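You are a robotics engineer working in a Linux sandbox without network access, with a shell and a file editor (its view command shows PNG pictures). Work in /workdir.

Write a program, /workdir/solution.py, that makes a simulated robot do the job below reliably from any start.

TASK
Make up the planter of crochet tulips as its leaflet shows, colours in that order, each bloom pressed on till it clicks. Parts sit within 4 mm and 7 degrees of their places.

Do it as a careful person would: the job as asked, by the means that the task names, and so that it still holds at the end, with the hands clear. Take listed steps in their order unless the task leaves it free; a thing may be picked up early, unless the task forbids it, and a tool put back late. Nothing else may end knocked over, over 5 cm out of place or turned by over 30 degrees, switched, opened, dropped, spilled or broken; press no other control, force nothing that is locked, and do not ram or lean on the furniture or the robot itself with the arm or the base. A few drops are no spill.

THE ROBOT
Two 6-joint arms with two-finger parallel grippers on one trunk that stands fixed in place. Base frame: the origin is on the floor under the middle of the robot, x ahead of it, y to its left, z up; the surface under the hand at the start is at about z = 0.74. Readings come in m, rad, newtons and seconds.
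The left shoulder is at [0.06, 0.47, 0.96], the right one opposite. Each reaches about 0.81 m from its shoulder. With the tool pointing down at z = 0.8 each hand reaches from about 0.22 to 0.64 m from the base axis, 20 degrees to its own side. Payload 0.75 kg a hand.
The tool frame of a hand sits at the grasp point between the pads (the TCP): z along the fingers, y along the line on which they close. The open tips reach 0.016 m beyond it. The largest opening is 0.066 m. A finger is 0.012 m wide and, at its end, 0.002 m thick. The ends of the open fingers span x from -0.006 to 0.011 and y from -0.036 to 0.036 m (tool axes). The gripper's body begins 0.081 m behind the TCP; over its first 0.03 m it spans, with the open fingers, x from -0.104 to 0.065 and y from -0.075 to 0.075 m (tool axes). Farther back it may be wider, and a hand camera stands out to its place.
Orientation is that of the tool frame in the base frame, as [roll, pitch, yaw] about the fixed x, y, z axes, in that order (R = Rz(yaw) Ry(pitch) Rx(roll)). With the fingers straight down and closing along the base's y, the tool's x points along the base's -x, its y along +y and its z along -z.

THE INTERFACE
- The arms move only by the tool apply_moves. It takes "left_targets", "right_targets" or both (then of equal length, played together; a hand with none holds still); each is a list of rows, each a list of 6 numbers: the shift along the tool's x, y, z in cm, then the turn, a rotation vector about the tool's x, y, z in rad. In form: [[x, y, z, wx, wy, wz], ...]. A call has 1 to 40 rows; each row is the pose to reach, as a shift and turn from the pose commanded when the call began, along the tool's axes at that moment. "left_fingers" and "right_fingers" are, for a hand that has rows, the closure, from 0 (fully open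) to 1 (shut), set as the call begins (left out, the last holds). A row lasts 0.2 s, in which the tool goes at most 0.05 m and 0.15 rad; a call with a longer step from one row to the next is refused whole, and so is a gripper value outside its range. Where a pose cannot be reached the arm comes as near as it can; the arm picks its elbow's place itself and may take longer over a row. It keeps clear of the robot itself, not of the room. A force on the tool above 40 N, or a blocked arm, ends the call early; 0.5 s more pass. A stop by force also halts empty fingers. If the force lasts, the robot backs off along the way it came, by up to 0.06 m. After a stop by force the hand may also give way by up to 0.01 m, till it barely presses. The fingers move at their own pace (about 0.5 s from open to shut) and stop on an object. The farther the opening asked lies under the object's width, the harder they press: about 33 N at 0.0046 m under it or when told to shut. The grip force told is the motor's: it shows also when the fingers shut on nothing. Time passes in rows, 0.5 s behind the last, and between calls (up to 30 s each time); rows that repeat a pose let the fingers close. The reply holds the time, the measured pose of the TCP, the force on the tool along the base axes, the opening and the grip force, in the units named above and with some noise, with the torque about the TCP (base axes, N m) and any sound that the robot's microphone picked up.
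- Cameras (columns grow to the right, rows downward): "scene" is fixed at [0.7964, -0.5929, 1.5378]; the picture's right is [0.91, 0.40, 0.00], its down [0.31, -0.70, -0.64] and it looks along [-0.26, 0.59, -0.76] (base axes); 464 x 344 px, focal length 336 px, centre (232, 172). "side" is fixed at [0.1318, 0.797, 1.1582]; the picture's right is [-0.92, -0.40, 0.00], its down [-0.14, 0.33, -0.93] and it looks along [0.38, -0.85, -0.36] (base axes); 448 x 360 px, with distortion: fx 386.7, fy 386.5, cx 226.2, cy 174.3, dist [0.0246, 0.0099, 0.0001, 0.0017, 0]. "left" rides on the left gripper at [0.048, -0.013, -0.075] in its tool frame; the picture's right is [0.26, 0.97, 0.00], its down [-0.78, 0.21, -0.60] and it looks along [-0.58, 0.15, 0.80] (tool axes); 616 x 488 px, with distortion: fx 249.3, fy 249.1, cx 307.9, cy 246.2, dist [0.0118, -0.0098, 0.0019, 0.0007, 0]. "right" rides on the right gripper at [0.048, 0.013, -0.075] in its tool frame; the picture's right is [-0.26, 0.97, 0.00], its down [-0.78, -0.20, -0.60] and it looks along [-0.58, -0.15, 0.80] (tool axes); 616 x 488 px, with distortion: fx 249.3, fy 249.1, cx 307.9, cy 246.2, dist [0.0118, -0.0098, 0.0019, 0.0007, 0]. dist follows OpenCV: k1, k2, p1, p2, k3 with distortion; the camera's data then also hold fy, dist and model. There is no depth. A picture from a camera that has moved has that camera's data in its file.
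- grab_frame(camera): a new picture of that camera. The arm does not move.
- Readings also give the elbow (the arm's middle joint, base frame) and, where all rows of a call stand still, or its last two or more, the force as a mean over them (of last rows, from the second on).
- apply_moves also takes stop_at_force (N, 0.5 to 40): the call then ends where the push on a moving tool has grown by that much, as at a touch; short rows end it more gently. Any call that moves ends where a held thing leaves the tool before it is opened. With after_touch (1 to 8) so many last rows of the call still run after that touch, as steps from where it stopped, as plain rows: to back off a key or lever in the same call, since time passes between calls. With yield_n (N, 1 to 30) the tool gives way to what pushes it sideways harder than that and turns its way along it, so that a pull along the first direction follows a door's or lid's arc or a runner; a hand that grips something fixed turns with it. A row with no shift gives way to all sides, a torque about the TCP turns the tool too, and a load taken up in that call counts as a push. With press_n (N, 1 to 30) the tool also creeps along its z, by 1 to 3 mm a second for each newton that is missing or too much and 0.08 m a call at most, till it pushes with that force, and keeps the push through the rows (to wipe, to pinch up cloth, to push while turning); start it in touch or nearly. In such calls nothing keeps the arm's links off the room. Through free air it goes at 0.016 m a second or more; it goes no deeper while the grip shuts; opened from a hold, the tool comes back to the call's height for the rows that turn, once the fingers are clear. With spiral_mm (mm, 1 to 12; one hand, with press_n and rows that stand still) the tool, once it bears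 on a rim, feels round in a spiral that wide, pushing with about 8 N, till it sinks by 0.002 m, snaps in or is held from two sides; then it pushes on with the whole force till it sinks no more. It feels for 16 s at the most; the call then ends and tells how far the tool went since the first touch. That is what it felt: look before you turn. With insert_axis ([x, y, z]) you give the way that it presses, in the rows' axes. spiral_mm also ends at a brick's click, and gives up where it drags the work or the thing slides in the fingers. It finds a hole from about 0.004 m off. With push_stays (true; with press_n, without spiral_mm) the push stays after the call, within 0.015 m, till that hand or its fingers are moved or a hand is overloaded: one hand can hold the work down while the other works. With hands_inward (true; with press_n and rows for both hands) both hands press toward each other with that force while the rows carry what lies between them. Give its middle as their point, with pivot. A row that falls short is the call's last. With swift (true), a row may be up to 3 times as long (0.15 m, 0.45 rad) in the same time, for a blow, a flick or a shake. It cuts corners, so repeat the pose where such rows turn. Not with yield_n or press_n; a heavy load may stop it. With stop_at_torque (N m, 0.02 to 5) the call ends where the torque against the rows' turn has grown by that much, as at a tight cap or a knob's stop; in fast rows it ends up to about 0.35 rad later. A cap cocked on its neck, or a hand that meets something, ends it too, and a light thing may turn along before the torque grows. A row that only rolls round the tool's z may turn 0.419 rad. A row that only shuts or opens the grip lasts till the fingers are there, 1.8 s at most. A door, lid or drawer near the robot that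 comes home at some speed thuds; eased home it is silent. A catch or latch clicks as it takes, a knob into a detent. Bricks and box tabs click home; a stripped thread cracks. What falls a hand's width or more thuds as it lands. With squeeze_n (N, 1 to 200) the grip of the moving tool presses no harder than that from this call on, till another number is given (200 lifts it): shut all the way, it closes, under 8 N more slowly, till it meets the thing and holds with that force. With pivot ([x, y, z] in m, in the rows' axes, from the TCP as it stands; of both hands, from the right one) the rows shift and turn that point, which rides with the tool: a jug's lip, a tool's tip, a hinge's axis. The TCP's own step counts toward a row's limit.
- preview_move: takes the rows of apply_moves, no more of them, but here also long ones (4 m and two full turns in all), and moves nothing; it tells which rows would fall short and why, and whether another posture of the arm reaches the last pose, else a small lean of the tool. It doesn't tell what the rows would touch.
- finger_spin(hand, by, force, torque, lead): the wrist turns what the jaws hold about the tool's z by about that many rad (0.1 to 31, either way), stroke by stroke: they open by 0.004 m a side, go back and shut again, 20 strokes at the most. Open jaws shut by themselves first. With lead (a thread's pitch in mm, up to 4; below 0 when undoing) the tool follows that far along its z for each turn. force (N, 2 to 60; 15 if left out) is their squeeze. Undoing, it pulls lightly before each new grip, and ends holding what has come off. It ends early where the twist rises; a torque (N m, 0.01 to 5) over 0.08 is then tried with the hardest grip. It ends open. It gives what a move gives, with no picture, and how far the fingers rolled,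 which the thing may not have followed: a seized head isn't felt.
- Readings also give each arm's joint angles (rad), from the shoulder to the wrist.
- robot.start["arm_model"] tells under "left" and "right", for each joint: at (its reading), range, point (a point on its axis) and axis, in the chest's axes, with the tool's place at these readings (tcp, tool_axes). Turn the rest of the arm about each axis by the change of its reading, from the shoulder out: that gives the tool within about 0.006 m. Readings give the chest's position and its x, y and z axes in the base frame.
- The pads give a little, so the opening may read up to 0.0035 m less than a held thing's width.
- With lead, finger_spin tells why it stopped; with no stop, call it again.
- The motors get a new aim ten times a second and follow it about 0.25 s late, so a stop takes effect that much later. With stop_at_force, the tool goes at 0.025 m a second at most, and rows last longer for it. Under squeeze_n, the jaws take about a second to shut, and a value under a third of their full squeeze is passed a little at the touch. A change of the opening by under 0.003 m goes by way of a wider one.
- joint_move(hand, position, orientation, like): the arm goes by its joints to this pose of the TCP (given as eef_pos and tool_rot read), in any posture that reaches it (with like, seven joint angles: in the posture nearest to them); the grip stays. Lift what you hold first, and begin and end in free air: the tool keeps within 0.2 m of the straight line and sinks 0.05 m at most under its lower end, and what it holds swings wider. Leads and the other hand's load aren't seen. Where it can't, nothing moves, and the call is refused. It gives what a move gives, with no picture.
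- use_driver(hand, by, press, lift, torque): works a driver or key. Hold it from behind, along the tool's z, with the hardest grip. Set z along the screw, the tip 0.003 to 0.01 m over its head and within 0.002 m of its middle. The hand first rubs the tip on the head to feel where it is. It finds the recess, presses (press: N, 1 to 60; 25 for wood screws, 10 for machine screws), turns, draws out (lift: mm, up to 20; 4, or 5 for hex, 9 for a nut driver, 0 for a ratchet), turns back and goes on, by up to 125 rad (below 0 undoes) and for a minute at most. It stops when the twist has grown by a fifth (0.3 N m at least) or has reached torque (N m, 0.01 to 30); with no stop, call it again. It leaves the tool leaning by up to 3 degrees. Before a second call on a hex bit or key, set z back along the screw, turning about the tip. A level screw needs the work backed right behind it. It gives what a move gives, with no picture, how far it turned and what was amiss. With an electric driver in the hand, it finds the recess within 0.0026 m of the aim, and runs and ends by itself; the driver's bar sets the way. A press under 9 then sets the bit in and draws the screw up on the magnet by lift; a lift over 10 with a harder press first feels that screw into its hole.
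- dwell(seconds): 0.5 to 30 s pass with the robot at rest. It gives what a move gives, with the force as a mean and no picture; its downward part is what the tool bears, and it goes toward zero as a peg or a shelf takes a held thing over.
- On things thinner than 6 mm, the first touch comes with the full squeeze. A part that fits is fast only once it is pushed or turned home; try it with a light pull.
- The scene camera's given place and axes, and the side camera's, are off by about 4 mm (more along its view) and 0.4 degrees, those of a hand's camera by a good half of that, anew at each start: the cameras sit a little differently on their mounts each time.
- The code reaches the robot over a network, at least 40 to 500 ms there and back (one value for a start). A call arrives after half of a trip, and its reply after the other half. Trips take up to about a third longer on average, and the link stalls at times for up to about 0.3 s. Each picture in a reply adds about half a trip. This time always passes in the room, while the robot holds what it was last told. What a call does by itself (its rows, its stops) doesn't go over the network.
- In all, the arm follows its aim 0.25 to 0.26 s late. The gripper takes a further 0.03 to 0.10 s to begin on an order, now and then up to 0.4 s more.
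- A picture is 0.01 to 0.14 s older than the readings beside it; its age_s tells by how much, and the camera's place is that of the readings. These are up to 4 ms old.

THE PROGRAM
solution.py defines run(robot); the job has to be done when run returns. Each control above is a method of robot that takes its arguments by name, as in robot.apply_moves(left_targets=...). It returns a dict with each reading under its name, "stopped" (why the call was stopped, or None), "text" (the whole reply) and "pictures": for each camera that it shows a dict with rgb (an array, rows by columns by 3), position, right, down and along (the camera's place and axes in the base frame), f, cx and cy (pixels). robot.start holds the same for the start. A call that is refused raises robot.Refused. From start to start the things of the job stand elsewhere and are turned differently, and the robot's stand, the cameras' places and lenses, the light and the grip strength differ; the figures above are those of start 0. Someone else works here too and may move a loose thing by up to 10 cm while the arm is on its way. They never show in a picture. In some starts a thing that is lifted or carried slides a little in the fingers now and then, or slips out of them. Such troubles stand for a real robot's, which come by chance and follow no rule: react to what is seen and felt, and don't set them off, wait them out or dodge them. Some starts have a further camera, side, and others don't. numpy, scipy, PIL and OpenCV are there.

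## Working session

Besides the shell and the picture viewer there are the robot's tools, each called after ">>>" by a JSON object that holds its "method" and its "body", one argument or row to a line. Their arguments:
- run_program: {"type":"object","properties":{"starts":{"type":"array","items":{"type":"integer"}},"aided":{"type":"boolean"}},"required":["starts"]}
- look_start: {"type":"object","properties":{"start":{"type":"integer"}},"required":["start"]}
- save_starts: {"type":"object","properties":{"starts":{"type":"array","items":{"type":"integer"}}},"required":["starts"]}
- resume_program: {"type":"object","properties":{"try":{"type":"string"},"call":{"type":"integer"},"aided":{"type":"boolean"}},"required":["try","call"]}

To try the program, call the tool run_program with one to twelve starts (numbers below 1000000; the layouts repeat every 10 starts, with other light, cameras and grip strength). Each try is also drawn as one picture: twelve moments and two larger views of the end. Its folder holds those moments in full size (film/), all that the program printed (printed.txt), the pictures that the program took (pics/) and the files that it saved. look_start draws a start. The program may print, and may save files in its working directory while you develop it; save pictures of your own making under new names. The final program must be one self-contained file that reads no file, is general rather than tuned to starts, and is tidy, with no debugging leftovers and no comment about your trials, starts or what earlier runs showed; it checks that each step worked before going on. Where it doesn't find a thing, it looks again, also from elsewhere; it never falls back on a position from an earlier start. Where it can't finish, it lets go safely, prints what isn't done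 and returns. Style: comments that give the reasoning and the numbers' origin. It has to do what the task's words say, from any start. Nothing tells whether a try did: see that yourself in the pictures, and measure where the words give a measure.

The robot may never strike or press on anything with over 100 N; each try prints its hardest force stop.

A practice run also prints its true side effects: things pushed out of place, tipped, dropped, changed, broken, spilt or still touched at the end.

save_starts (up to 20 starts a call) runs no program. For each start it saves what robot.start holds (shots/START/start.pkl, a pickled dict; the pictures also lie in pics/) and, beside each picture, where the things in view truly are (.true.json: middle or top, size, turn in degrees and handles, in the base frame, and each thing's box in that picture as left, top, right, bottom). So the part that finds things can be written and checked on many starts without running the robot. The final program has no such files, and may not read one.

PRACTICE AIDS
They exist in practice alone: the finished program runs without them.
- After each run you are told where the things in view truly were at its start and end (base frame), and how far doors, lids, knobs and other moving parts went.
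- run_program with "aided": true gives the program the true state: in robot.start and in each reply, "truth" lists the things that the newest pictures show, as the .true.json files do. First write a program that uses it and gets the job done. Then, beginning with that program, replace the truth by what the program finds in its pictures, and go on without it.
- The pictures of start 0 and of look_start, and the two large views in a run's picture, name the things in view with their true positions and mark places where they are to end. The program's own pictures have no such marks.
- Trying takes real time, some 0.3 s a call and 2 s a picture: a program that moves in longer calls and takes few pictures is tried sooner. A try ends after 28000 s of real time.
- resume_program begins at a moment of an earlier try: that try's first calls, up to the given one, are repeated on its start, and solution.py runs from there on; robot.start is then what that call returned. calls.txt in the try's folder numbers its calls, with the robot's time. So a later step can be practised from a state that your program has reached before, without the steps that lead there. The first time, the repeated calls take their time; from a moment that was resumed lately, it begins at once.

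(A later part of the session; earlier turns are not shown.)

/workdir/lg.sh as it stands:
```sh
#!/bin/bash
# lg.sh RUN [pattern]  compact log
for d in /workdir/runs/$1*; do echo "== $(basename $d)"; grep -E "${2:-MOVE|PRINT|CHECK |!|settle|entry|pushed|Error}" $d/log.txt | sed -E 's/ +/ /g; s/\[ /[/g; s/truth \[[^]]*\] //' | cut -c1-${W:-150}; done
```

>>> {"method": "run_program", "body": {
  "starts": [10,11,12,13,14,15,16,17,18,19],
  "aided": true
}}

```text
start 10: the program ran to its end; ended at 2420 s after 1064 calls; force stops 0; side effects: none; picture: runs/046_start10/film.png
truly, at the start (base frame, m): clay planter middle [0.561, -0.029, 0.763], turned -94.0 degrees; soil pad middle [0.449, -0.032, 0.766], turned -95.0 degrees; tulip stem middle [0.484, 0.173, 0.814], turned -87.0 degrees; leaf pair middle [0.385, 0.372, 0.776], turned 102.0 degrees; tulip stem middle [0.524, 0.174, 0.814], turned -87.0 degrees; leaf pair middle [0.629, 0.311, 0.776], turned 122.0 degrees; tulip stem middle [0.57, 0.175, 0.814], turned -87.0 degrees; leaf pair middle [0.752, 0.285, 0.776], turned -144.0 degrees; tulip stem middle [0.608, 0.178, 0.814], turned -87.0 degrees; leaf pair middle [0.435, 0.265, 0.776], turned -83.0 degrees; tulip stem middle [0.651, 0.177, 0.814], turned -87.0 degrees; leaf pair middle [0.543, 0.359, 0.776], turned -13.0 degrees; crochet toadstool middle [0.364, 0.159, 0.769], turned 75.0 degrees; tulip bloom middle [0.646, -0.225, 0.76], turned 17.0 degrees; tulip bloom middle [0.481, -0.249, 0.76], turned 111.0 degrees; tulip bloom middle [0.545, -0.308, 0.76], turned 111.0 degrees
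truly, at the end (base frame, m): clay planter middle [0.347, -0.088, 0.763], turned -117.0 degrees; soil pad middle [0.348, -0.088, 0.774], turned -117.0 degrees; tulip stem middle [0.322, -0.16, 0.844], turned -162.0 degrees; leaf pair middle [0.375, -0.016, 0.836], turned -116.0 degrees; tulip stem middle [0.329, -0.106, 0.832], turned -134.0 degrees; leaf pair middle [0.367, -0.069, 0.836], turned 64.0 degrees; tulip stem middle [0.367, -0.069, 0.831], turned 168.0 degrees; leaf pair middle [0.33, -0.106, 0.836], turned -117.0 degrees; tulip stem middle [0.412, 0.021, 0.821], turned 157.0 degrees; leaf pair middle [0.323, -0.159, 0.836], turned 64.0 degrees; tulip stem middle [0.374, -0.014, 0.843], turned -102.0 degrees; leaf pair middle [0.412, 0.021, 0.836], turned 64.0 degrees; crochet toadstool middle [0.364, 0.159, 0.769], turned 75.0 degrees; tulip bloom middle [0.412, 0.021, 0.897], turned 52.0 degrees; tulip bloom middle [0.373, -0.01, 0.919], turned 94.0 degrees; tulip bloom middle [0.367, -0.069, 0.907], turned -95.0 degrees
The leaflet shows, from the left: red, yellow, purple, white, pink
Trouble: the pad did not go in.
Trouble: the white bloom is not where it was.
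Trouble: the white bloom is not where it was.
Trouble: there is no way to fit the pink bloom.
Trouble: there is no way to fit the pink bloom.
Trouble: there is no way to fit the pink bloom.
Trouble: there is no way to fit the pink bloom.
Giving up: too much went wrong

start 11: the program ran to its end; ended at 1893 s after 889 calls; force stops 0; side effects: none; picture: runs/046_start11/film.png
truly, at the start (base frame, m): clay planter middle [0.601, 0.064, 0.763], turned 85.0 degrees; soil pad middle [0.485, 0.097, 0.766], turned -96.0 degrees; tulip stem middle [0.51, 0.31, 0.814], turned -90.0 degrees; leaf pair middle [0.288, 0.41, 0.776], turned -72.0 degrees; tulip stem middle [0.549, 0.309, 0.814], turned -90.0 degrees; leaf pair middle [0.451, 0.423, 0.776], turned -60.0 degrees; tulip stem middle [0.595, 0.307, 0.814], turned -90.0 degrees; leaf pair middle [0.39, 0.31, 0.776], turned 175.0 degrees; tulip stem middle [0.633, 0.308, 0.814], turned -90.0 degrees; leaf pair middle [0.744, 0.375, 0.776], turned -23.0 degrees; tulip stem middle [0.677, 0.305, 0.814], turned -90.0 degrees; leaf pair middle [0.615, 0.446, 0.776], turned -19.0 degrees; crochet toadstool middle [0.385, 0.078, 0.769], turned 136.0 degrees; tulip bloom middle [0.642, -0.243, 0.76], turned -20.0 degrees; tulip bloom middle [0.406, -0.049, 0.76], turned 102.0 degrees; tulip bloom middle [0.444, -0.116, 0.76], turned -36.0 degrees
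truly, at the end (base frame, m): clay planter middle [0.53, 0.061, 0.763], turned 102.0 degrees; soil pad middle [0.53, 0.061, 0.774], turned 102.0 degrees; tulip stem middle [0.553, -0.011, 0.843], turned 177.0 degrees; leaf pair middle [0.553, -0.011, 0.836], turned 102.0 degrees; tulip stem middle [0.527, 0.035, 0.831], turned 155.0 degrees; leaf pair middle [0.508, 0.133, 0.836], turned 103.0 degrees; tulip stem middle [0.532, 0.088, 0.832], turned 166.0 degrees; leaf pair middle [0.512, 0.185, 0.836], turned 103.0 degrees; tulip stem middle [0.507, 0.132, 0.843], turned 150.0 degrees; leaf pair middle [0.528, 0.034, 0.836], turned 103.0 degrees; tulip stem middle [0.513, 0.184, 0.822], turned -138.0 degrees; leaf pair middle [0.533, 0.087, 0.836], turned -79.0 degrees; crochet toadstool middle [0.385, 0.078, 0.769], turned 136.0 degrees; tulip bloom middle [0.514, 0.184, 0.897], turned 5.0 degrees; tulip bloom middle [0.507, 0.132, 0.919], turned 25.0 degrees; tulip bloom middle [0.53, 0.089, 0.907], turned 20.0 degrees
The leaflet shows, from the left: red, yellow, purple, white, pink
Trouble: no hand can get at the purple bloom.
Trouble: no hand can get at the purple bloom.
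Trouble: there is no way to fit the pink bloom.
Trouble: there is no way to fit the pink bloom.
Trouble: there is no way to fit the pink bloom.
Trouble: there is no way to fit the pink bloom.
Trouble: there is no way to fit the pink bloom.
Giving up: too much went wrong

start 12: the program ran to its end; ended at 1806 s after 912 calls; force stops 0; side effects: none; picture: runs/046_start12/film.png
truly, at the start (base frame, m): clay planter middle [0.444, 0.168, 0.763], turned 176.0 degrees; soil pad middle [0.441, -0.073, 0.766], turned 21.0 degrees; tulip stem middle [0.45, 0.268, 0.814], turned -87.0 degrees; leaf pair middle [0.233, 0.22, 0.776], turned -113.0 degrees; tulip stem middle [0.489, 0.269, 0.814], turned -87.0 degrees; leaf pair middle [0.614, 0.404, 0.776], turned -87.0 degrees; tulip stem middle [0.535, 0.269, 0.814], turned -87.0 degrees; leaf pair middle [0.663, 0.153, 0.776], turned -31.0 degrees; tulip stem middle [0.573, 0.273, 0.814], turned -87.0 degrees; leaf pair middle [0.483, 0.363, 0.776], turned 136.0 degrees; tulip stem middle [0.617, 0.272, 0.814], turned -87.0 degrees; leaf pair middle [0.764, 0.477, 0.776], turned 132.0 degrees; crochet toadstool middle [0.712, 0.357, 0.769], turned 106.0 degrees; tulip bloom middle [0.592, 0.061, 0.76], turned 83.0 degrees; tulip bloom middle [0.677, -0.156, 0.76], turned -151.0 degrees; tulip bloom middle [0.576, -0.259, 0.76], turned 87.0 degrees
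truly, at the end (base frame, m): clay planter middle [0.385, 0.042, 0.763], turned 177.0 degrees; soil pad middle [0.383, 0.042, 0.774], turned -3.0 degrees; tulip stem middle [0.459, 0.047, 0.843], turned 146.0 degrees; leaf pair middle [0.259, 0.055, 0.836], turned -3.0 degrees; tulip stem middle [0.408, 0.033, 0.831], turned -118.0 degrees; leaf pair middle [0.408, 0.033, 0.836], turned 178.0 degrees; tulip stem middle [0.358, 0.052, 0.832], turned 143.0 degrees; leaf pair middle [0.459, 0.046, 0.836], turned 179.0 degrees; tulip stem middle [0.308, 0.038, 0.843], turned -136.0 degrees; leaf pair middle [0.309, 0.037, 0.836], turned -3.0 degrees; tulip stem middle [0.259, 0.056, 0.821], turned 133.0 degrees; leaf pair middle [0.359, 0.051, 0.836], turned -3.0 degrees; crochet toadstool middle [0.508, 0.028, 0.809], turned 34.0 degrees; tulip bloom middle [0.259, 0.056, 0.897], turned 107.0 degrees; tulip bloom middle [0.308, 0.038, 0.919], turned -50.0 degrees; tulip bloom middle [0.358, 0.052, 0.907], turned 36.0 degrees
The leaflet shows, from the left: red, yellow, purple, white, pink
Trouble: something keeps the hand from the red bloom.
Trouble: no hand can get at the pad.
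Trouble: no hand can get at the pad.
Trouble: no hand can get at the pad.
Trouble: no hand can get at the pad.
Trouble: no hand can get at the pad.
END done=16/17

start 13: the program ran to its end; ended at 1726 s after 940 calls; force stops 0; side effects: none; picture: runs/046_start13/film.png
truly, at the start (base frame, m): clay planter middle [0.614, 0.125, 0.763], turned -92.0 degrees; soil pad middle [0.444, 0.073, 0.766], turned 88.0 degrees; tulip stem middle [0.442, 0.348, 0.814], turned -96.0 degrees; leaf pair middle [0.43, 0.582, 0.776], turned -70.0 degrees; tulip stem middle [0.481, 0.343, 0.814], turned -96.0 degrees; leaf pair middle [0.449, 0.494, 0.776], turned -157.0 degrees; tulip stem middle [0.527, 0.337, 0.814], turned -96.0 degrees; leaf pair middle [0.782, 0.479, 0.776], turned 158.0 degrees; tulip stem middle [0.565, 0.334, 0.814], turned -96.0 degrees; leaf pair middle [0.713, 0.41, 0.776], turned 2.0 degrees; tulip stem middle [0.608, 0.327, 0.814], turned -96.0 degrees; leaf pair middle [0.555, 0.427, 0.776], turned -130.0 degrees; crochet toadstool middle [0.517, 0.222, 0.769], turned -120.0 degrees; tulip bloom middle [0.282, 0.041, 0.76], turned 172.0 degrees; tulip bloom middle [0.726, -0.18, 0.76], turned 17.0 degrees; tulip bloom middle [0.49, -0.265, 0.76], turned 145.0 degrees
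truly, at the end (base frame, m): clay planter middle [0.435, -0.014, 0.763], turned -106.0 degrees; soil pad middle [0.434, -0.015, 0.774], turned -106.0 degrees; tulip stem middle [0.419, -0.091, 0.843], turned 179.0 degrees; leaf pair middle [0.421, -0.09, 0.836], turned 74.0 degrees; tulip stem middle [0.42, -0.038, 0.831], turned 150.0 degrees; leaf pair middle [0.476, 0.103, 0.836], turned -108.0 degrees; tulip stem middle [0.449, 0.006, 0.831], turned 149.0 degrees; leaf pair middle [0.419, -0.037, 0.836], turned -96.0 degrees; tulip stem middle [0.449, 0.059, 0.844], turned 119.0 degrees; leaf pair middle [0.448, 0.059, 0.836], turned 76.0 degrees; tulip stem middle [0.476, 0.103, 0.821], turned 143.0 degrees; leaf pair middle [0.449, 0.006, 0.836], turned -111.0 degrees; crochet toadstool middle [0.38, 0.233, 0.752], turned 131.0 degrees; tulip bloom middle [0.476, 0.103, 0.897], turned -135.0 degrees; tulip bloom middle [0.451, 0.058, 0.919], turned 34.0 degrees; tulip bloom middle [0.449, 0.006, 0.907], turned -109.0 degrees
The leaflet shows, from the left: red, yellow, purple, white, pink
Trouble: no hand can get at the leaf pair.
Trouble: no hand can get at the leaf pair.
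Trouble: no hand can get at the leaf pair.
Trouble: no hand can get at the leaf pair.
Trouble: no hand can get at the leaf pair.
Trouble: there is no free way for the left arm.
While backing off: there is no free way for the left arm.
Trouble: the pink bloom is not where it was.
Giving up: too much went wrong

start 14: the program ran to its end; ended at 1892 s after 959 calls; force stops 0; side effects: none; picture: runs/046_start14/film.png
truly, at the start (base frame, m): clay planter middle [0.573, 0.125, 0.763], turned -84.0 degrees; soil pad middle [0.354, 0.069, 0.766], turned -96.0 degrees; tulip stem middle [0.52, 0.367, 0.814], turned -85.0 degrees; leaf pair middle [0.355, 0.431, 0.776], turned 179.0 degrees; tulip stem middle [0.559, 0.369, 0.814], turned -85.0 degrees; leaf pair middle [0.625, 0.471, 0.776], turned 77.0 degrees; tulip stem middle [0.605, 0.372, 0.814], turned -85.0 degrees; leaf pair middle [0.438, 0.556, 0.776], turned -121.0 degrees; tulip stem middle [0.643, 0.376, 0.814], turned -85.0 degrees; leaf pair middle [0.685, 0.568, 0.776], turned -90.0 degrees; tulip stem middle [0.687, 0.377, 0.814], turned -85.0 degrees; leaf pair middle [0.675, 0.281, 0.776], turned 137.0 degrees; crochet toadstool middle [0.423, 0.267, 0.769], turned 83.0 degrees; tulip bloom middle [0.678, 0.066, 0.76], turned -35.0 degrees; tulip bloom middle [0.478, 0.071, 0.76], turned 116.0 degrees; tulip bloom middle [0.449, -0.131, 0.76], turned -20.0 degrees
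truly, at the end (base frame, m): clay planter middle [0.486, 0.05, 0.763], turned -98.0 degrees; soil pad middle [0.485, 0.048, 0.774], turned -98.0 degrees; tulip stem middle [0.483, -0.029, 0.843], turned 157.0 degrees; leaf pair middle [0.496, 0.072, 0.836], turned 83.0 degrees; tulip stem middle [0.474, 0.025, 0.831], turned 146.0 degrees; leaf pair middle [0.483, -0.028, 0.836], turned 91.0 degrees; tulip stem middle [0.497, 0.071, 0.832], turned 168.0 degrees; leaf pair middle [0.51, 0.171, 0.836], turned 83.0 degrees; tulip stem middle [0.487, 0.126, 0.843], turned 129.0 degrees; leaf pair middle [0.488, 0.125, 0.836], turned -97.0 degrees; tulip stem middle [0.51, 0.172, 0.821], turned 170.0 degrees; leaf pair middle [0.474, 0.026, 0.836], turned -97.0 degrees; crochet toadstool middle [0.423, 0.267, 0.769], turned 83.0 degrees; tulip bloom middle [0.51, 0.172, 0.897], turned -123.0 degrees; tulip bloom middle [0.486, 0.129, 0.919], turned 106.0 degrees; tulip bloom middle [0.498, 0.07, 0.907], turned -134.0 degrees
The leaflet shows, from the left: red, yellow, purple, white, pink
Trouble: the pink bloom is not where it was.
Trouble: no hand can get at the pink bloom.
Trouble: there is no way to fit the toadstool.
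Trouble: there is no way to fit the toadstool.
Trouble: there is no way to fit the toadstool.
Trouble: there is no way to fit the toadstool.
Trouble: there is no way to fit the toadstool.
Giving up: too much went wrong

start 15: the program ran to its end; ended at 2103 s after 956 calls; force stops 0; side effects: none; picture: runs/046_start15/film.png
truly, at the start (base frame, m): clay planter middle [0.59, -0.024, 0.763], turned 88.0 degrees; soil pad middle [0.339, -0.002, 0.766], turned 9.0 degrees; tulip stem middle [0.478, 0.177, 0.814], turned -90.0 degrees; leaf pair middle [0.345, 0.363, 0.776], turned -59.0 degrees; tulip stem middle [0.517, 0.176, 0.814], turned -90.0 degrees; leaf pair middle [0.304, 0.205, 0.776], turned -84.0 degrees; tulip stem middle [0.563, 0.174, 0.814], turned -90.0 degrees; leaf pair middle [0.734, 0.218, 0.776], turned 3.0 degrees; tulip stem middle [0.601, 0.176, 0.814], turned -90.0 degrees; leaf pair middle [0.547, 0.349, 0.776], turned 93.0 degrees; tulip stem middle [0.645, 0.173, 0.814], turned -90.0 degrees; leaf pair middle [0.676, 0.345, 0.776], turned 12.0 degrees; crochet toadstool middle [0.438, 0.11, 0.769], turned 42.0 degrees; tulip bloom middle [0.301, -0.261, 0.76], turned 16.0 degrees; tulip bloom middle [0.329, -0.117, 0.76], turned 115.0 degrees; tulip bloom middle [0.441, -0.404, 0.76], turned 166.0 degrees
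truly, at the end (base frame, m): clay planter middle [0.526, -0.029, 0.763], turned 72.0 degrees; soil pad middle [0.526, -0.03, 0.774], turned 72.0 degrees; tulip stem middle [0.51, -0.103, 0.843], turned -47.0 degrees; leaf pair middle [0.543, -0.008, 0.836], turned -109.0 degrees; tulip stem middle [0.51, -0.051, 0.831], turned -147.0 degrees; leaf pair middle [0.574, 0.087, 0.836], turned 72.0 degrees; tulip stem middle [0.542, -0.008, 0.831], turned -168.0 degrees; leaf pair middle [0.511, -0.051, 0.836], turned 72.0 degrees; tulip stem middle [0.573, 0.086, 0.821], turned -167.0 degrees; leaf pair middle [0.51, -0.103, 0.836], turned 72.0 degrees; tulip stem middle [0.542, 0.044, 0.843], turned -33.0 degrees; leaf pair middle [0.543, 0.044, 0.836], turned -108.0 degrees; crochet toadstool middle [0.479, -0.145, 0.809], turned -20.0 degrees; tulip bloom middle [0.573, 0.086, 0.897], turned -168.0 degrees; tulip bloom middle [0.542, 0.044, 0.919], turned 178.0 degrees; tulip bloom middle [0.542, -0.008, 0.907], turned -107.0 degrees
The leaflet shows, from the left: red, yellow, purple, white, pink
Trouble: the hand missed the leaf pair.
The toadstool has left its place.
Trouble: the toadstool is not where it was.
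END done=17/17

start 16: the program ran to its end; ended at 2208 s after 1023 calls; force stops 0; side effects: none; picture: runs/046_start16/film.png
truly, at the start (base frame, m): clay planter middle [0.615, -0.139, 0.763], turned -83.0 degrees; soil pad middle [0.486, -0.126, 0.766], turned -97.0 degrees; tulip stem middle [0.489, 0.164, 0.814], turned -87.0 degrees; leaf pair middle [0.47, 0.248, 0.776], turned 45.0 degrees; tulip stem middle [0.528, 0.164, 0.814], turned -87.0 degrees; leaf pair middle [0.354, 0.034, 0.776], turned 88.0 degrees; tulip stem middle [0.574, 0.165, 0.814], turned -87.0 degrees; leaf pair middle [0.337, 0.167, 0.776], turned -29.0 degrees; tulip stem middle [0.612, 0.168, 0.814], turned -87.0 degrees; leaf pair middle [0.511, 0.362, 0.776], turned 134.0 degrees; tulip stem middle [0.655, 0.168, 0.814], turned -87.0 degrees; leaf pair middle [0.728, 0.273, 0.776], turned 161.0 degrees; crochet toadstool middle [0.582, 0.278, 0.769], turned -56.0 degrees; tulip bloom middle [0.344, -0.325, 0.76], turned -48.0 degrees; tulip bloom middle [0.278, -0.172, 0.76], turned -99.0 degrees; tulip bloom middle [0.306, -0.059, 0.76], turned 17.0 degrees
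truly, at the end (base frame, m): clay planter middle [0.466, -0.051, 0.763], turned -113.0 degrees; soil pad middle [0.467, -0.053, 0.774], turned -113.0 degrees; tulip stem middle [0.445, -0.125, 0.843], turned -171.0 degrees; leaf pair middle [0.446, -0.126, 0.836], turned 67.0 degrees; tulip stem middle [0.451, -0.074, 0.832], turned 172.0 degrees; leaf pair middle [0.524, 0.059, 0.836], turned 67.0 degrees; tulip stem middle [0.484, -0.033, 0.831], turned -128.0 degrees; leaf pair middle [0.484, -0.033, 0.836], turned -112.0 degrees; tulip stem middle [0.523, 0.059, 0.821], turned -158.0 degrees; leaf pair middle [0.49, 0.018, 0.836], turned 67.0 degrees; tulip stem middle [0.489, 0.019, 0.843], turned -88.0 degrees; leaf pair middle [0.45, -0.073, 0.836], turned -112.0 degrees; crochet toadstool middle [0.411, -0.165, 0.809], turned -4.0 degrees; tulip bloom middle [0.523, 0.059, 0.897], turned 47.0 degrees; tulip bloom middle [0.489, 0.019, 0.919], turned -169.0 degrees; tulip bloom middle [0.484, -0.033, 0.907], turned 108.0 degrees
The leaflet shows, from the left: red, yellow, purple, white, pink
The pink bloom has left its place.
Trouble: the pink bloom is not where it was.
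Trouble: something keeps the hand from the leaf pair.
END done=16/17

start 17: the program ran to its end; ended at 2536 s after 1158 calls; force stops 0; side effects: none; picture: runs/046_start17/film.png
truly, at the start (base frame, m): clay planter middle [0.566, -0.049, 0.763], turned -90.0 degrees; soil pad middle [0.37, -0.101, 0.766], turned 90.0 degrees; tulip stem middle [0.484, 0.203, 0.814], turned -95.0 degrees; leaf pair middle [0.315, 0.316, 0.776], turned 87.0 degrees; tulip stem middle [0.523, 0.198, 0.814], turned -95.0 degrees; leaf pair middle [0.417, 0.376, 0.776], turned -30.0 degrees; tulip stem middle [0.569, 0.193, 0.814], turned -95.0 degrees; leaf pair middle [0.758, 0.277, 0.776], turned 51.0 degrees; tulip stem middle [0.607, 0.192, 0.814], turned -95.0 degrees; leaf pair middle [0.209, 0.154, 0.776], turned -130.0 degrees; tulip stem middle [0.65, 0.185, 0.814], turned -95.0 degrees; leaf pair middle [0.641, 0.388, 0.776], turned -10.0 degrees; crochet toadstool middle [0.557, 0.272, 0.769], turned 133.0 degrees; tulip bloom middle [0.488, -0.346, 0.76], turned -44.0 degrees; tulip bloom middle [0.443, -0.244, 0.76], turned -79.0 degrees; tulip bloom middle [0.639, -0.07, 0.76], turned 5.0 degrees
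truly, at the end (base frame, m): clay planter middle [0.331, -0.024, 0.763], turned -105.0 degrees; soil pad middle [0.33, -0.023, 0.774], turned 75.0 degrees; tulip stem middle [0.318, -0.097, 0.843], turned -151.0 degrees; leaf pair middle [0.342, 0.051, 0.836], turned 76.0 degrees; tulip stem middle [0.315, -0.045, 0.831], turned 119.0 degrees; leaf pair middle [0.371, 0.095, 0.836], turned -106.0 degrees; tulip stem middle [0.344, -0.001, 0.831], turned 132.0 degrees; leaf pair middle [0.318, -0.098, 0.836], turned 71.0 degrees; tulip stem middle [0.34, 0.051, 0.844], turned 118.0 degrees; leaf pair middle [0.345, 0.0, 0.836], turned 75.0 degrees; tulip stem middle [0.37, 0.096, 0.821], turned 179.0 degrees; leaf pair middle [0.315, -0.044, 0.836], turned -106.0 degrees; crochet toadstool middle [0.289, -0.142, 0.809], turned 88.0 degrees; tulip bloom middle [0.37, 0.096, 0.897], turned -91.0 degrees; tulip bloom middle [0.339, 0.052, 0.919], turned 88.0 degrees; tulip bloom middle [0.344, -0.001, 0.907], turned 77.0 degrees
The leaflet shows, from the left: red, yellow, purple, white, pink
Trouble: no hand can get at the pad.
Trouble: no hand can get at the pad.
Trouble: no hand can get at the pad.
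Trouble: no hand can get at the pad.
Trouble: no hand can get at the pad.
END done=15/17

start 18: the program ran to its end; ended at 1332 s after 600 calls; force stops 0; side effects: none; picture: runs/046_start18/film.png
truly, at the start (base frame, m): clay planter middle [0.552, -0.06, 0.763], turned 96.0 degrees; soil pad middle [0.445, 0.05, 0.766], turned -90.0 degrees; tulip stem middle [0.471, 0.261, 0.814], turned -94.0 degrees; leaf pair middle [0.522, 0.429, 0.776], turned 74.0 degrees; tulip stem middle [0.51, 0.258, 0.814], turned -94.0 degrees; leaf pair middle [0.532, 0.152, 0.776], turned 177.0 degrees; tulip stem middle [0.556, 0.253, 0.814], turned -94.0 degrees; leaf pair middle [0.292, 0.219, 0.776], turned 61.0 degrees; tulip stem middle [0.594, 0.252, 0.814], turned -94.0 degrees; leaf pair middle [0.623, 0.383, 0.776], turned -104.0 degrees; tulip stem middle [0.637, 0.246, 0.814], turned -94.0 degrees; leaf pair middle [0.382, 0.434, 0.776], turned 154.0 degrees; crochet toadstool middle [0.676, 0.141, 0.769], turned -6.0 degrees; tulip bloom middle [0.674, -0.175, 0.76], turned 35.0 degrees; tulip bloom middle [0.384, -0.167, 0.76], turned -82.0 degrees; tulip bloom middle [0.674, 0.052, 0.76], turned -55.0 degrees
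truly, at the end (base frame, m): clay planter middle [0.304, -0.027, 0.763], turned 80.0 degrees; soil pad middle [0.304, -0.026, 0.774], turned -100.0 degrees; tulip stem middle [0.3, -0.101, 0.843], turned 126.0 degrees; leaf pair middle [0.3, -0.101, 0.836], turned -100.0 degrees; tulip stem middle [0.292, -0.049, 0.831], turned 124.0 degrees; leaf pair middle [0.332, 0.097, 0.836], turned 80.0 degrees; tulip stem middle [0.317, -0.003, 0.831], turned 109.0 degrees; leaf pair middle [0.342, 0.534, 0.776], turned -34.0 degrees; tulip stem middle [0.307, 0.048, 0.843], turned 98.0 degrees; leaf pair middle [0.623, 0.383, 0.776], turned -104.0 degrees; tulip stem middle [0.333, 0.096, 0.822], turned -125.0 degrees; leaf pair middle [0.317, -0.003, 0.836], turned 82.0 degrees; crochet toadstool middle [0.676, 0.141, 0.769], turned -6.0 degrees; tulip bloom middle [0.674, -0.175, 0.76], turned 35.0 degrees; tulip bloom middle [0.342, -0.32, 0.76], turned 123.0 degrees; tulip bloom middle [0.674, 0.052, 0.76], turned -55.0 degrees
The leaflet shows, from the left: red, yellow, purple, white, pink
Trouble: the left arm can't go straight there.
Trouble: the leaf pair did not go in.
Trouble: the leaf pair did not go in.
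Trouble: there is no way to move the leaf pair.
Trouble: there is no way to move the leaf pair.
Trouble: there is no way to move the leaf pair.
Trouble: there is no way to move the leaf pair.
Giving up: too much went wrong

start 19: the program ran to its end; ended at 1971 s after 1010 calls; force stops 0; side effects: none; picture: runs/046_start19/film.png
truly, at the start (base frame, m): clay planter middle [0.565, 0.077, 0.763], turned -91.0 degrees; soil pad middle [0.454, 0.103, 0.766], turned -93.0 degrees; tulip stem middle [0.485, 0.309, 0.814], turned -88.0 degrees; leaf pair middle [0.489, 0.397, 0.776], turned -10.0 degrees; tulip stem middle [0.524, 0.309, 0.814], turned -88.0 degrees; leaf pair middle [0.587, 0.378, 0.776], turned 84.0 degrees; tulip stem middle [0.57, 0.31, 0.814], turned -88.0 degrees; leaf pair middle [0.736, 0.338, 0.776], turned 22.0 degrees; tulip stem middle [0.608, 0.313, 0.814], turned -88.0 degrees; leaf pair middle [0.404, 0.498, 0.776], turned 170.0 degrees; tulip stem middle [0.652, 0.312, 0.814], turned -88.0 degrees; leaf pair middle [0.671, 0.44, 0.776], turned -90.0 degrees; crochet toadstool middle [0.673, 0.166, 0.769], turned -114.0 degrees; tulip bloom middle [0.63, -0.302, 0.76], turned -135.0 degrees; tulip bloom middle [0.391, -0.168, 0.76], turned 75.0 degrees; tulip bloom middle [0.647, -0.024, 0.76], turned 13.0 degrees
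truly, at the end (base frame, m): clay planter middle [0.307, 0.065, 0.763], turned -105.0 degrees; soil pad middle [0.306, 0.067, 0.774], turned 75.0 degrees; tulip stem middle [0.294, -0.008, 0.843], turned 117.0 degrees; leaf pair middle [0.32, 0.089, 0.836], turned 75.0 degrees; tulip stem middle [0.291, 0.045, 0.831], turned 90.0 degrees; leaf pair middle [0.317, 0.14, 0.836], turned -104.0 degrees; tulip stem middle [0.32, 0.089, 0.831], turned 89.0 degrees; leaf pair middle [0.291, 0.045, 0.836], turned 78.0 degrees; tulip stem middle [0.317, 0.141, 0.843], turned 84.0 degrees; leaf pair middle [0.345, 0.186, 0.836], turned 75.0 degrees; tulip stem middle [0.345, 0.186, 0.822], turned 154.0 degrees; leaf pair middle [0.294, -0.007, 0.836], turned -106.0 degrees; crochet toadstool middle [0.199, -0.144, 0.752], turned -119.0 degrees; tulip bloom middle [0.344, 0.188, 0.897], turned -64.0 degrees; tulip bloom middle [0.317, 0.141, 0.919], turned -169.0 degrees; tulip bloom middle [0.32, 0.089, 0.907], turned 71.0 degrees
The leaflet shows, from the left: red, yellow, purple, white, pink
The pad has left its place.
Trouble: the pad is not where it was.
Trouble: the left arm did not arrive.
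Trouble: the yellow bloom did not go in.
Trouble: something keeps the hand from the purple bloom.
Trouble: the toadstool did not go in.
While backing off: the left arm did not arrive.
Trouble: the toadstool did not go in.
While backing off: the left arm did not arrive.
Trouble: the toadstool did not go in.
Giving up: too much went wrong
```

```bash
cd /workdir; W=170 ./lg.sh 046_start10 'MOVE|PRINT|!|CHECK 1[1-6]|plumb|find' | sed -n '2,200p' | awk '/red bloom/{f=1} f' | head -75
```

```text
[66 147s] find red bloom 30 [(np.float64(1.0), [646.0, -220.0, 740.0], np.float64(1.0))]
[66 147s] find yellow bloom 30 [(np.float64(0.98), [481.0, -245.0, 740.0], np.float64(1.0))]
[66 147s] find purple bloom 30 [(np.float64(0.97), [545.0, -303.0, 740.0], np.float64(1.0))]
[66 147s] find white bloom 30 [(np.float64(0.74), [362.0, -247.0, 741.0], np.float64(1.0))]
[66 147s] find pink bloom 30 [(np.float64(0.96), [530.0, -405.0, 740.0], np.float64(1.0))]
[66 147s] find toadstool 30 [(np.float64(0.63), [361.0, 163.0, 742.0], np.float64(1.0))]
[66 147s] find leaf pair 30 [(np.float64(0.94), [539.0, 363.0, 740.0], np.float64(1.0)), (np.float64(0.88), [625.0, 316.0, 740.0], np.float64(1.0)), (np.float64(0.72), [4
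[66 147s] find stem 30 [(np.float64(0.7), [607.0, 182.0, 746.0], np.float64(1.0)), (np.float64(0.69), [648.0, 184.0, 746.0], np.float64(1.0)), (np.float64(0.67), [565.0, 
[66 147s] PRINT The leaflet shows, from the left: red, yellow, purple, white, pink
[66 147s] MOVE yellow bloom right 2.7 from [48.1 -24.5] rest [45.3 -32.9] h-44 t35 at [0. 0. 24.]
[88 224s] MOVE white bloom right 2.7 from [36.2 -24.7] rest [34.3 -35.1] h-58 t35 at [0. 0. 24.]
[104 269s] MOVE pad left 3.4 from [44.7 -2.7] rest [23.6 24.5] h-93 t36 at [0. 0. 42.]
[122 314s] MOVE drag left [32. -8. 74.]
[141 361s] MOVE pad left 1.6 from [23.4 24.4] slot 0 [33.2 -7.6] h-122 t45 at [0. 0. 49.]
[176 453s] PRINT Trouble: the pad did not go in.
[178 466s] MOVE pad left 0.4 from [33.1 -7.5] slot 0 [33.1 -7.6] h-122 t45 at [0.7 -0.6 49.4]
[209 544s] MOVE stem left 0.0 from [48.1 17.5] slot 5 [29.9 -14.5] h-46 t38 at [0. 0. 54.]
[253 636s] MOVE stem left 0.4 from [52.3 17.7] slot 4 [31.2 -9.4] h-31 t38 at [0. 0. 70.]
[294 712s] MOVE stem left 0.4 from [56.5 18. ] slot 3 [35.2 -6. ] h-91 t38 at [0. 0. 70.]
[337 795s] MOVE stem left 0.5 from [60.7 18.2] slot 1 [40.5 2.5] h-106 t38 at [0. 0. 70.]
[376 881s] MOVE stem left 0.0 from [64.8 18.4] slot 2 [36.7 -0.9] h-16 t38 at [0. 0. 54.]
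[411 952s] MOVE leaf pair left 2.6 from [53.9 36.3] slot 6 [40.4 2.6] h-31 t40 at [0. 0. 17.]
[449 1032s] MOVE leaf pair left 2.3 from [62.5 31.6] slot 8 [35.3 -6. ] h-31 t52 at [0. 0. 17.]
[486 1107s] MOVE leaf pair left 2.6 from [43.1 26.8] slot 10 [30. -14.6] h-31 t45 at [-0. 0. 17.]
[528 1195s] MOVE leaf pair left 3.2 from [38. 37.5] slot 7 [36.6 -1. ] h-30 t52 at [0. 0. 17.]
[573 1292s] MOVE leaf pair left 5.7 from [74.8 29.1] rest [64.8 34.9] h20 t49 at [-2.5 17.5 46. ]
[595 1338s] MOVE leaf pair left 2.1 from [65. 35.] slot 9 [31.2 -9.4] h-31 t52 at [0. 0. 17.]
[635 1426s] MOVE red bloom right 0.0 from [64.6 -22. ] slot 11 [40.5 2.6] h28 t35 at [0. 0. 24.]
[660 1489s] ! apply_moves ['heard: snap']
[664 1495s] plumb [1. 0.9 -0.1] -> [0.3 0.2 0.2]
[668 1500s] CHECK 11 red bloom 0.4 True [-0.8 0.9 0.4] [-0.7 -0.7 -0. ] d[1.7 -5.3 -0.8] yaw45.0 tilt0 z[0.877, 0.917]
[669 1507s] MOVE yellow bloom right 0.0 from [45.7 -33. ] slot 12 [36.5 -1.2] h87 t35 at [0. 0. 24.]
[689 1552s] ! apply_moves ['heard: snap']
[695 1562s] plumb [0.2 -3.3 0.5] -> [-0.6 0.8 0.8]
[699 1567s] CHECK 12 yellow bloom 0.4 False [5.7 -3.7 2. ] [0.8 0.5 0. ] d[3. -3. -1.3] yaw97.0 tilt2 z[0.898, 0.94]
[700 1574s] MOVE adjust yellow bloom
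[712 1598s] plumb [5.6 -3.8 2.1] -> [-0.1 -0.1 2.3]
[716 1603s] CHECK 12 yellow bloom 2.0 False [-2.3 7.1 0.3] [-2.9 -1.7 0. ] d[1. -5.5 0.3] yaw91.0 tilt3 z[0.898, 0.94]
[718 1610s] CHECK 12 yellow bloom 0.3 False [-2.8 7.3 0.4] [-2.9 -1.5 0. ] d[1.7 -5.4 -0.3] yaw91.0 tilt3 z[0.898, 0.94]
[719 1616s] MOVE adjust yellow bloom
[728 1635s] plumb [-2.6 7.1 0.4] -> [0.1 -0.5 0.7]
[732 1641s] CHECK 12 yellow bloom 1.9 True [-1.5 0.2 -0.5] [1.4 -0.9 -0. ] d[1.9 -4.7 0.1] yaw90.0 tilt2 z[0.899, 0.94]
[734 1648s] CHECK 12 yellow bloom 0.3 False [-2.8 -2.3 0.9] [1. -1.3 -0. ] d[2.7 -3.1 -1.4] yaw90.0 tilt2 z[0.899, 0.94]
[735 1654s] MOVE adjust yellow bloom
[749 1686s] plumb [-2.3 -2.3 0.9] -> [0.8 -0. 1.6]
[753 1691s] CHECK 12 yellow bloom 2.0 False [5.4 1.3 -0. ] [-0.4 1.1 0. ] d[1.1 -2.8 -1.2] yaw90.0 tilt2 z[0.898, 0.94]
[756 1703s] CHECK 12 yellow bloom 0.3 False [4.8 1.7 2.6] [-0.5 2.1 -0. ] d[1.2 -3.6 -1.2] yaw90.0 tilt2 z[0.898, 0.94]
[757 1710s] MOVE adjust yellow bloom
[773 1744s] plumb [4.6 1.7 2.7] -> [0.8 -0.5 2.9]
[777 1750s] CHECK 12 yellow bloom 2.0 False [-0.9 2.5 1.9] [-0. -0.7 -0. ] d[2.3 -4.4 -0.9] yaw90.0 tilt2 z[0.898, 0.94]
[780 1758s] CHECK 12 yellow bloom 0.3 False [-3.6 -1.8 1.4] [-0.5 -0.9 -0. ] d[2.3 -4.3 -1.1] yaw90.0 tilt2 z[0.898, 0.94]
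[781 1765s] MOVE adjust yellow bloom
[795 1796s] plumb [-2.7 -1.9 2.6] -> [0.1 -0.3 3. ]
[799 1801s] CHECK 12 yellow bloom 1.9 False [1.6 5.9 1.2] [-2.4 0.9 -0. ] d[2.5 -2. -0.5] yaw89.0 tilt2 z[0.898, 0.94]
[802 1811s] CHECK 12 yellow bloom 0.4 False [1.7 5.8 1.3] [-2.6 0.9 0. ] d[2.1 -2.1 -0.6] yaw89.0 tilt2 z[0.898, 0.94]
[803 1818s] MOVE purple bloom right 0.0 from [54.5 -30.3] slot 13 [35. -6.1] h88 t35 at [0. 0. 24.]
[832 1886s] ! apply_moves ['heard: snap']
[836 1892s] plumb [1.5 -1. 1.3] -> [0.3 -0.3 1.2]
[840 1898s] CHECK 13 purple bloom 0.4 True [0.4 0.7 0.9] [0.7 -0.4 -0. ] d[2.6 -3.8 -1.1] yaw-100.0 tilt0 z[0.887, 0.927]
[841 1906s] MOVE white bloom right 0.0 from [34. -34.7] slot 14 [30.8 -9.3] h88 t35 at [0. 0. 24.]
[863 1954s] ! apply_moves ['heard: snap']
[869 1963s] plumb [-2.9 3.1 1.8] -> [-1.6 0.6 1.8]
[873 1969s] CHECK 14 white bloom 0.4 False [-4.5 1.7 3. ] [0.1 -1.4 -0. ] d[46.4 28.7 -0.9] yaw-100.0 tilt1 z[0.887, 0.928]
[874 1976s] MOVE adjust white bloom
[884 1997s] plumb [-6.3 2.4 7. ] -> [-0.3 0.6 7.1]
[888 2002s] CHECK 14 white bloom 1.9 False [-2.4 0.5 4.3] [-0.3 -1.2 0. ] d[41.3 27.8 1.8] yaw-100.0 tilt2 z[0.886, 0.928]
[890 2011s] CHECK 14 white bloom 0.3 False [-3.4 0.6 5.7] [-0.3 -1.6 0. ] d[42.3 27.7 0.4] yaw-100.0 tilt2 z[0.886, 0.928]
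[891 2018s] MOVE adjust white bloom
[903 2043s] plumb [-7.2 1. 17.8] -> [0.5 -0.5 18. ]
[907 2049s] CHECK 14 white bloom 1.7 False [7.7 -4.3 16.3] [1.7 2.8 -0. ] d[41.4 29. 1. ] yaw-95.0 tilt1 z[0.887, 0.927]
[909 2057s] CHECK 14 white bloom 0.4 False [7.5 -4.9 16.4] [2.3 2.6 -0. ] d[41.6 29.5 1. ] yaw-95.0 tilt1 z[0.887, 0.927]
[910 2065s] MOVE adjust white bloom
[923 2091s] plumb [-1.1 -1.7 46. ] -> [0.2 0.1 48.2]
[927 2097s] CHECK 14 white bloom 2.1 False [0.6 -3.6 41. ] [1.7 -0.4 -0. ] d[41.9 34.8 2.7] yaw-95.0 tilt0 z[0.887, 0.927]
[929 2108s] CHECK 14 white bloom 0.5 False [1. -1.3 38.8] [0.5 -0.2 -0. ] d[41.5 32.5 4.9] yaw-95.0 tilt0 z[0.887, 0.927]
```

```bash
cd /workdir && for r in 11 12 13 14 15; do W=135 ./lg.sh 046_start$r 'MOVE.*(adjust b|bloom)|CHECK 1[1-5]|plumb' | sed -E 's/^\[[0-9]+ ([0-9]+)s\]/\1/; s/ d\[[^]]*\] yaw[^ ]*//; s/ z\[.*//; s/from .* slot/slot/; s/\] \[[^]]*\] tilt/] tilt/' | head -48; done | cut -c1-100 | paste - - | column -t -s$'\t' | cut -c1-190
```

```text
bash: column: command not found
```

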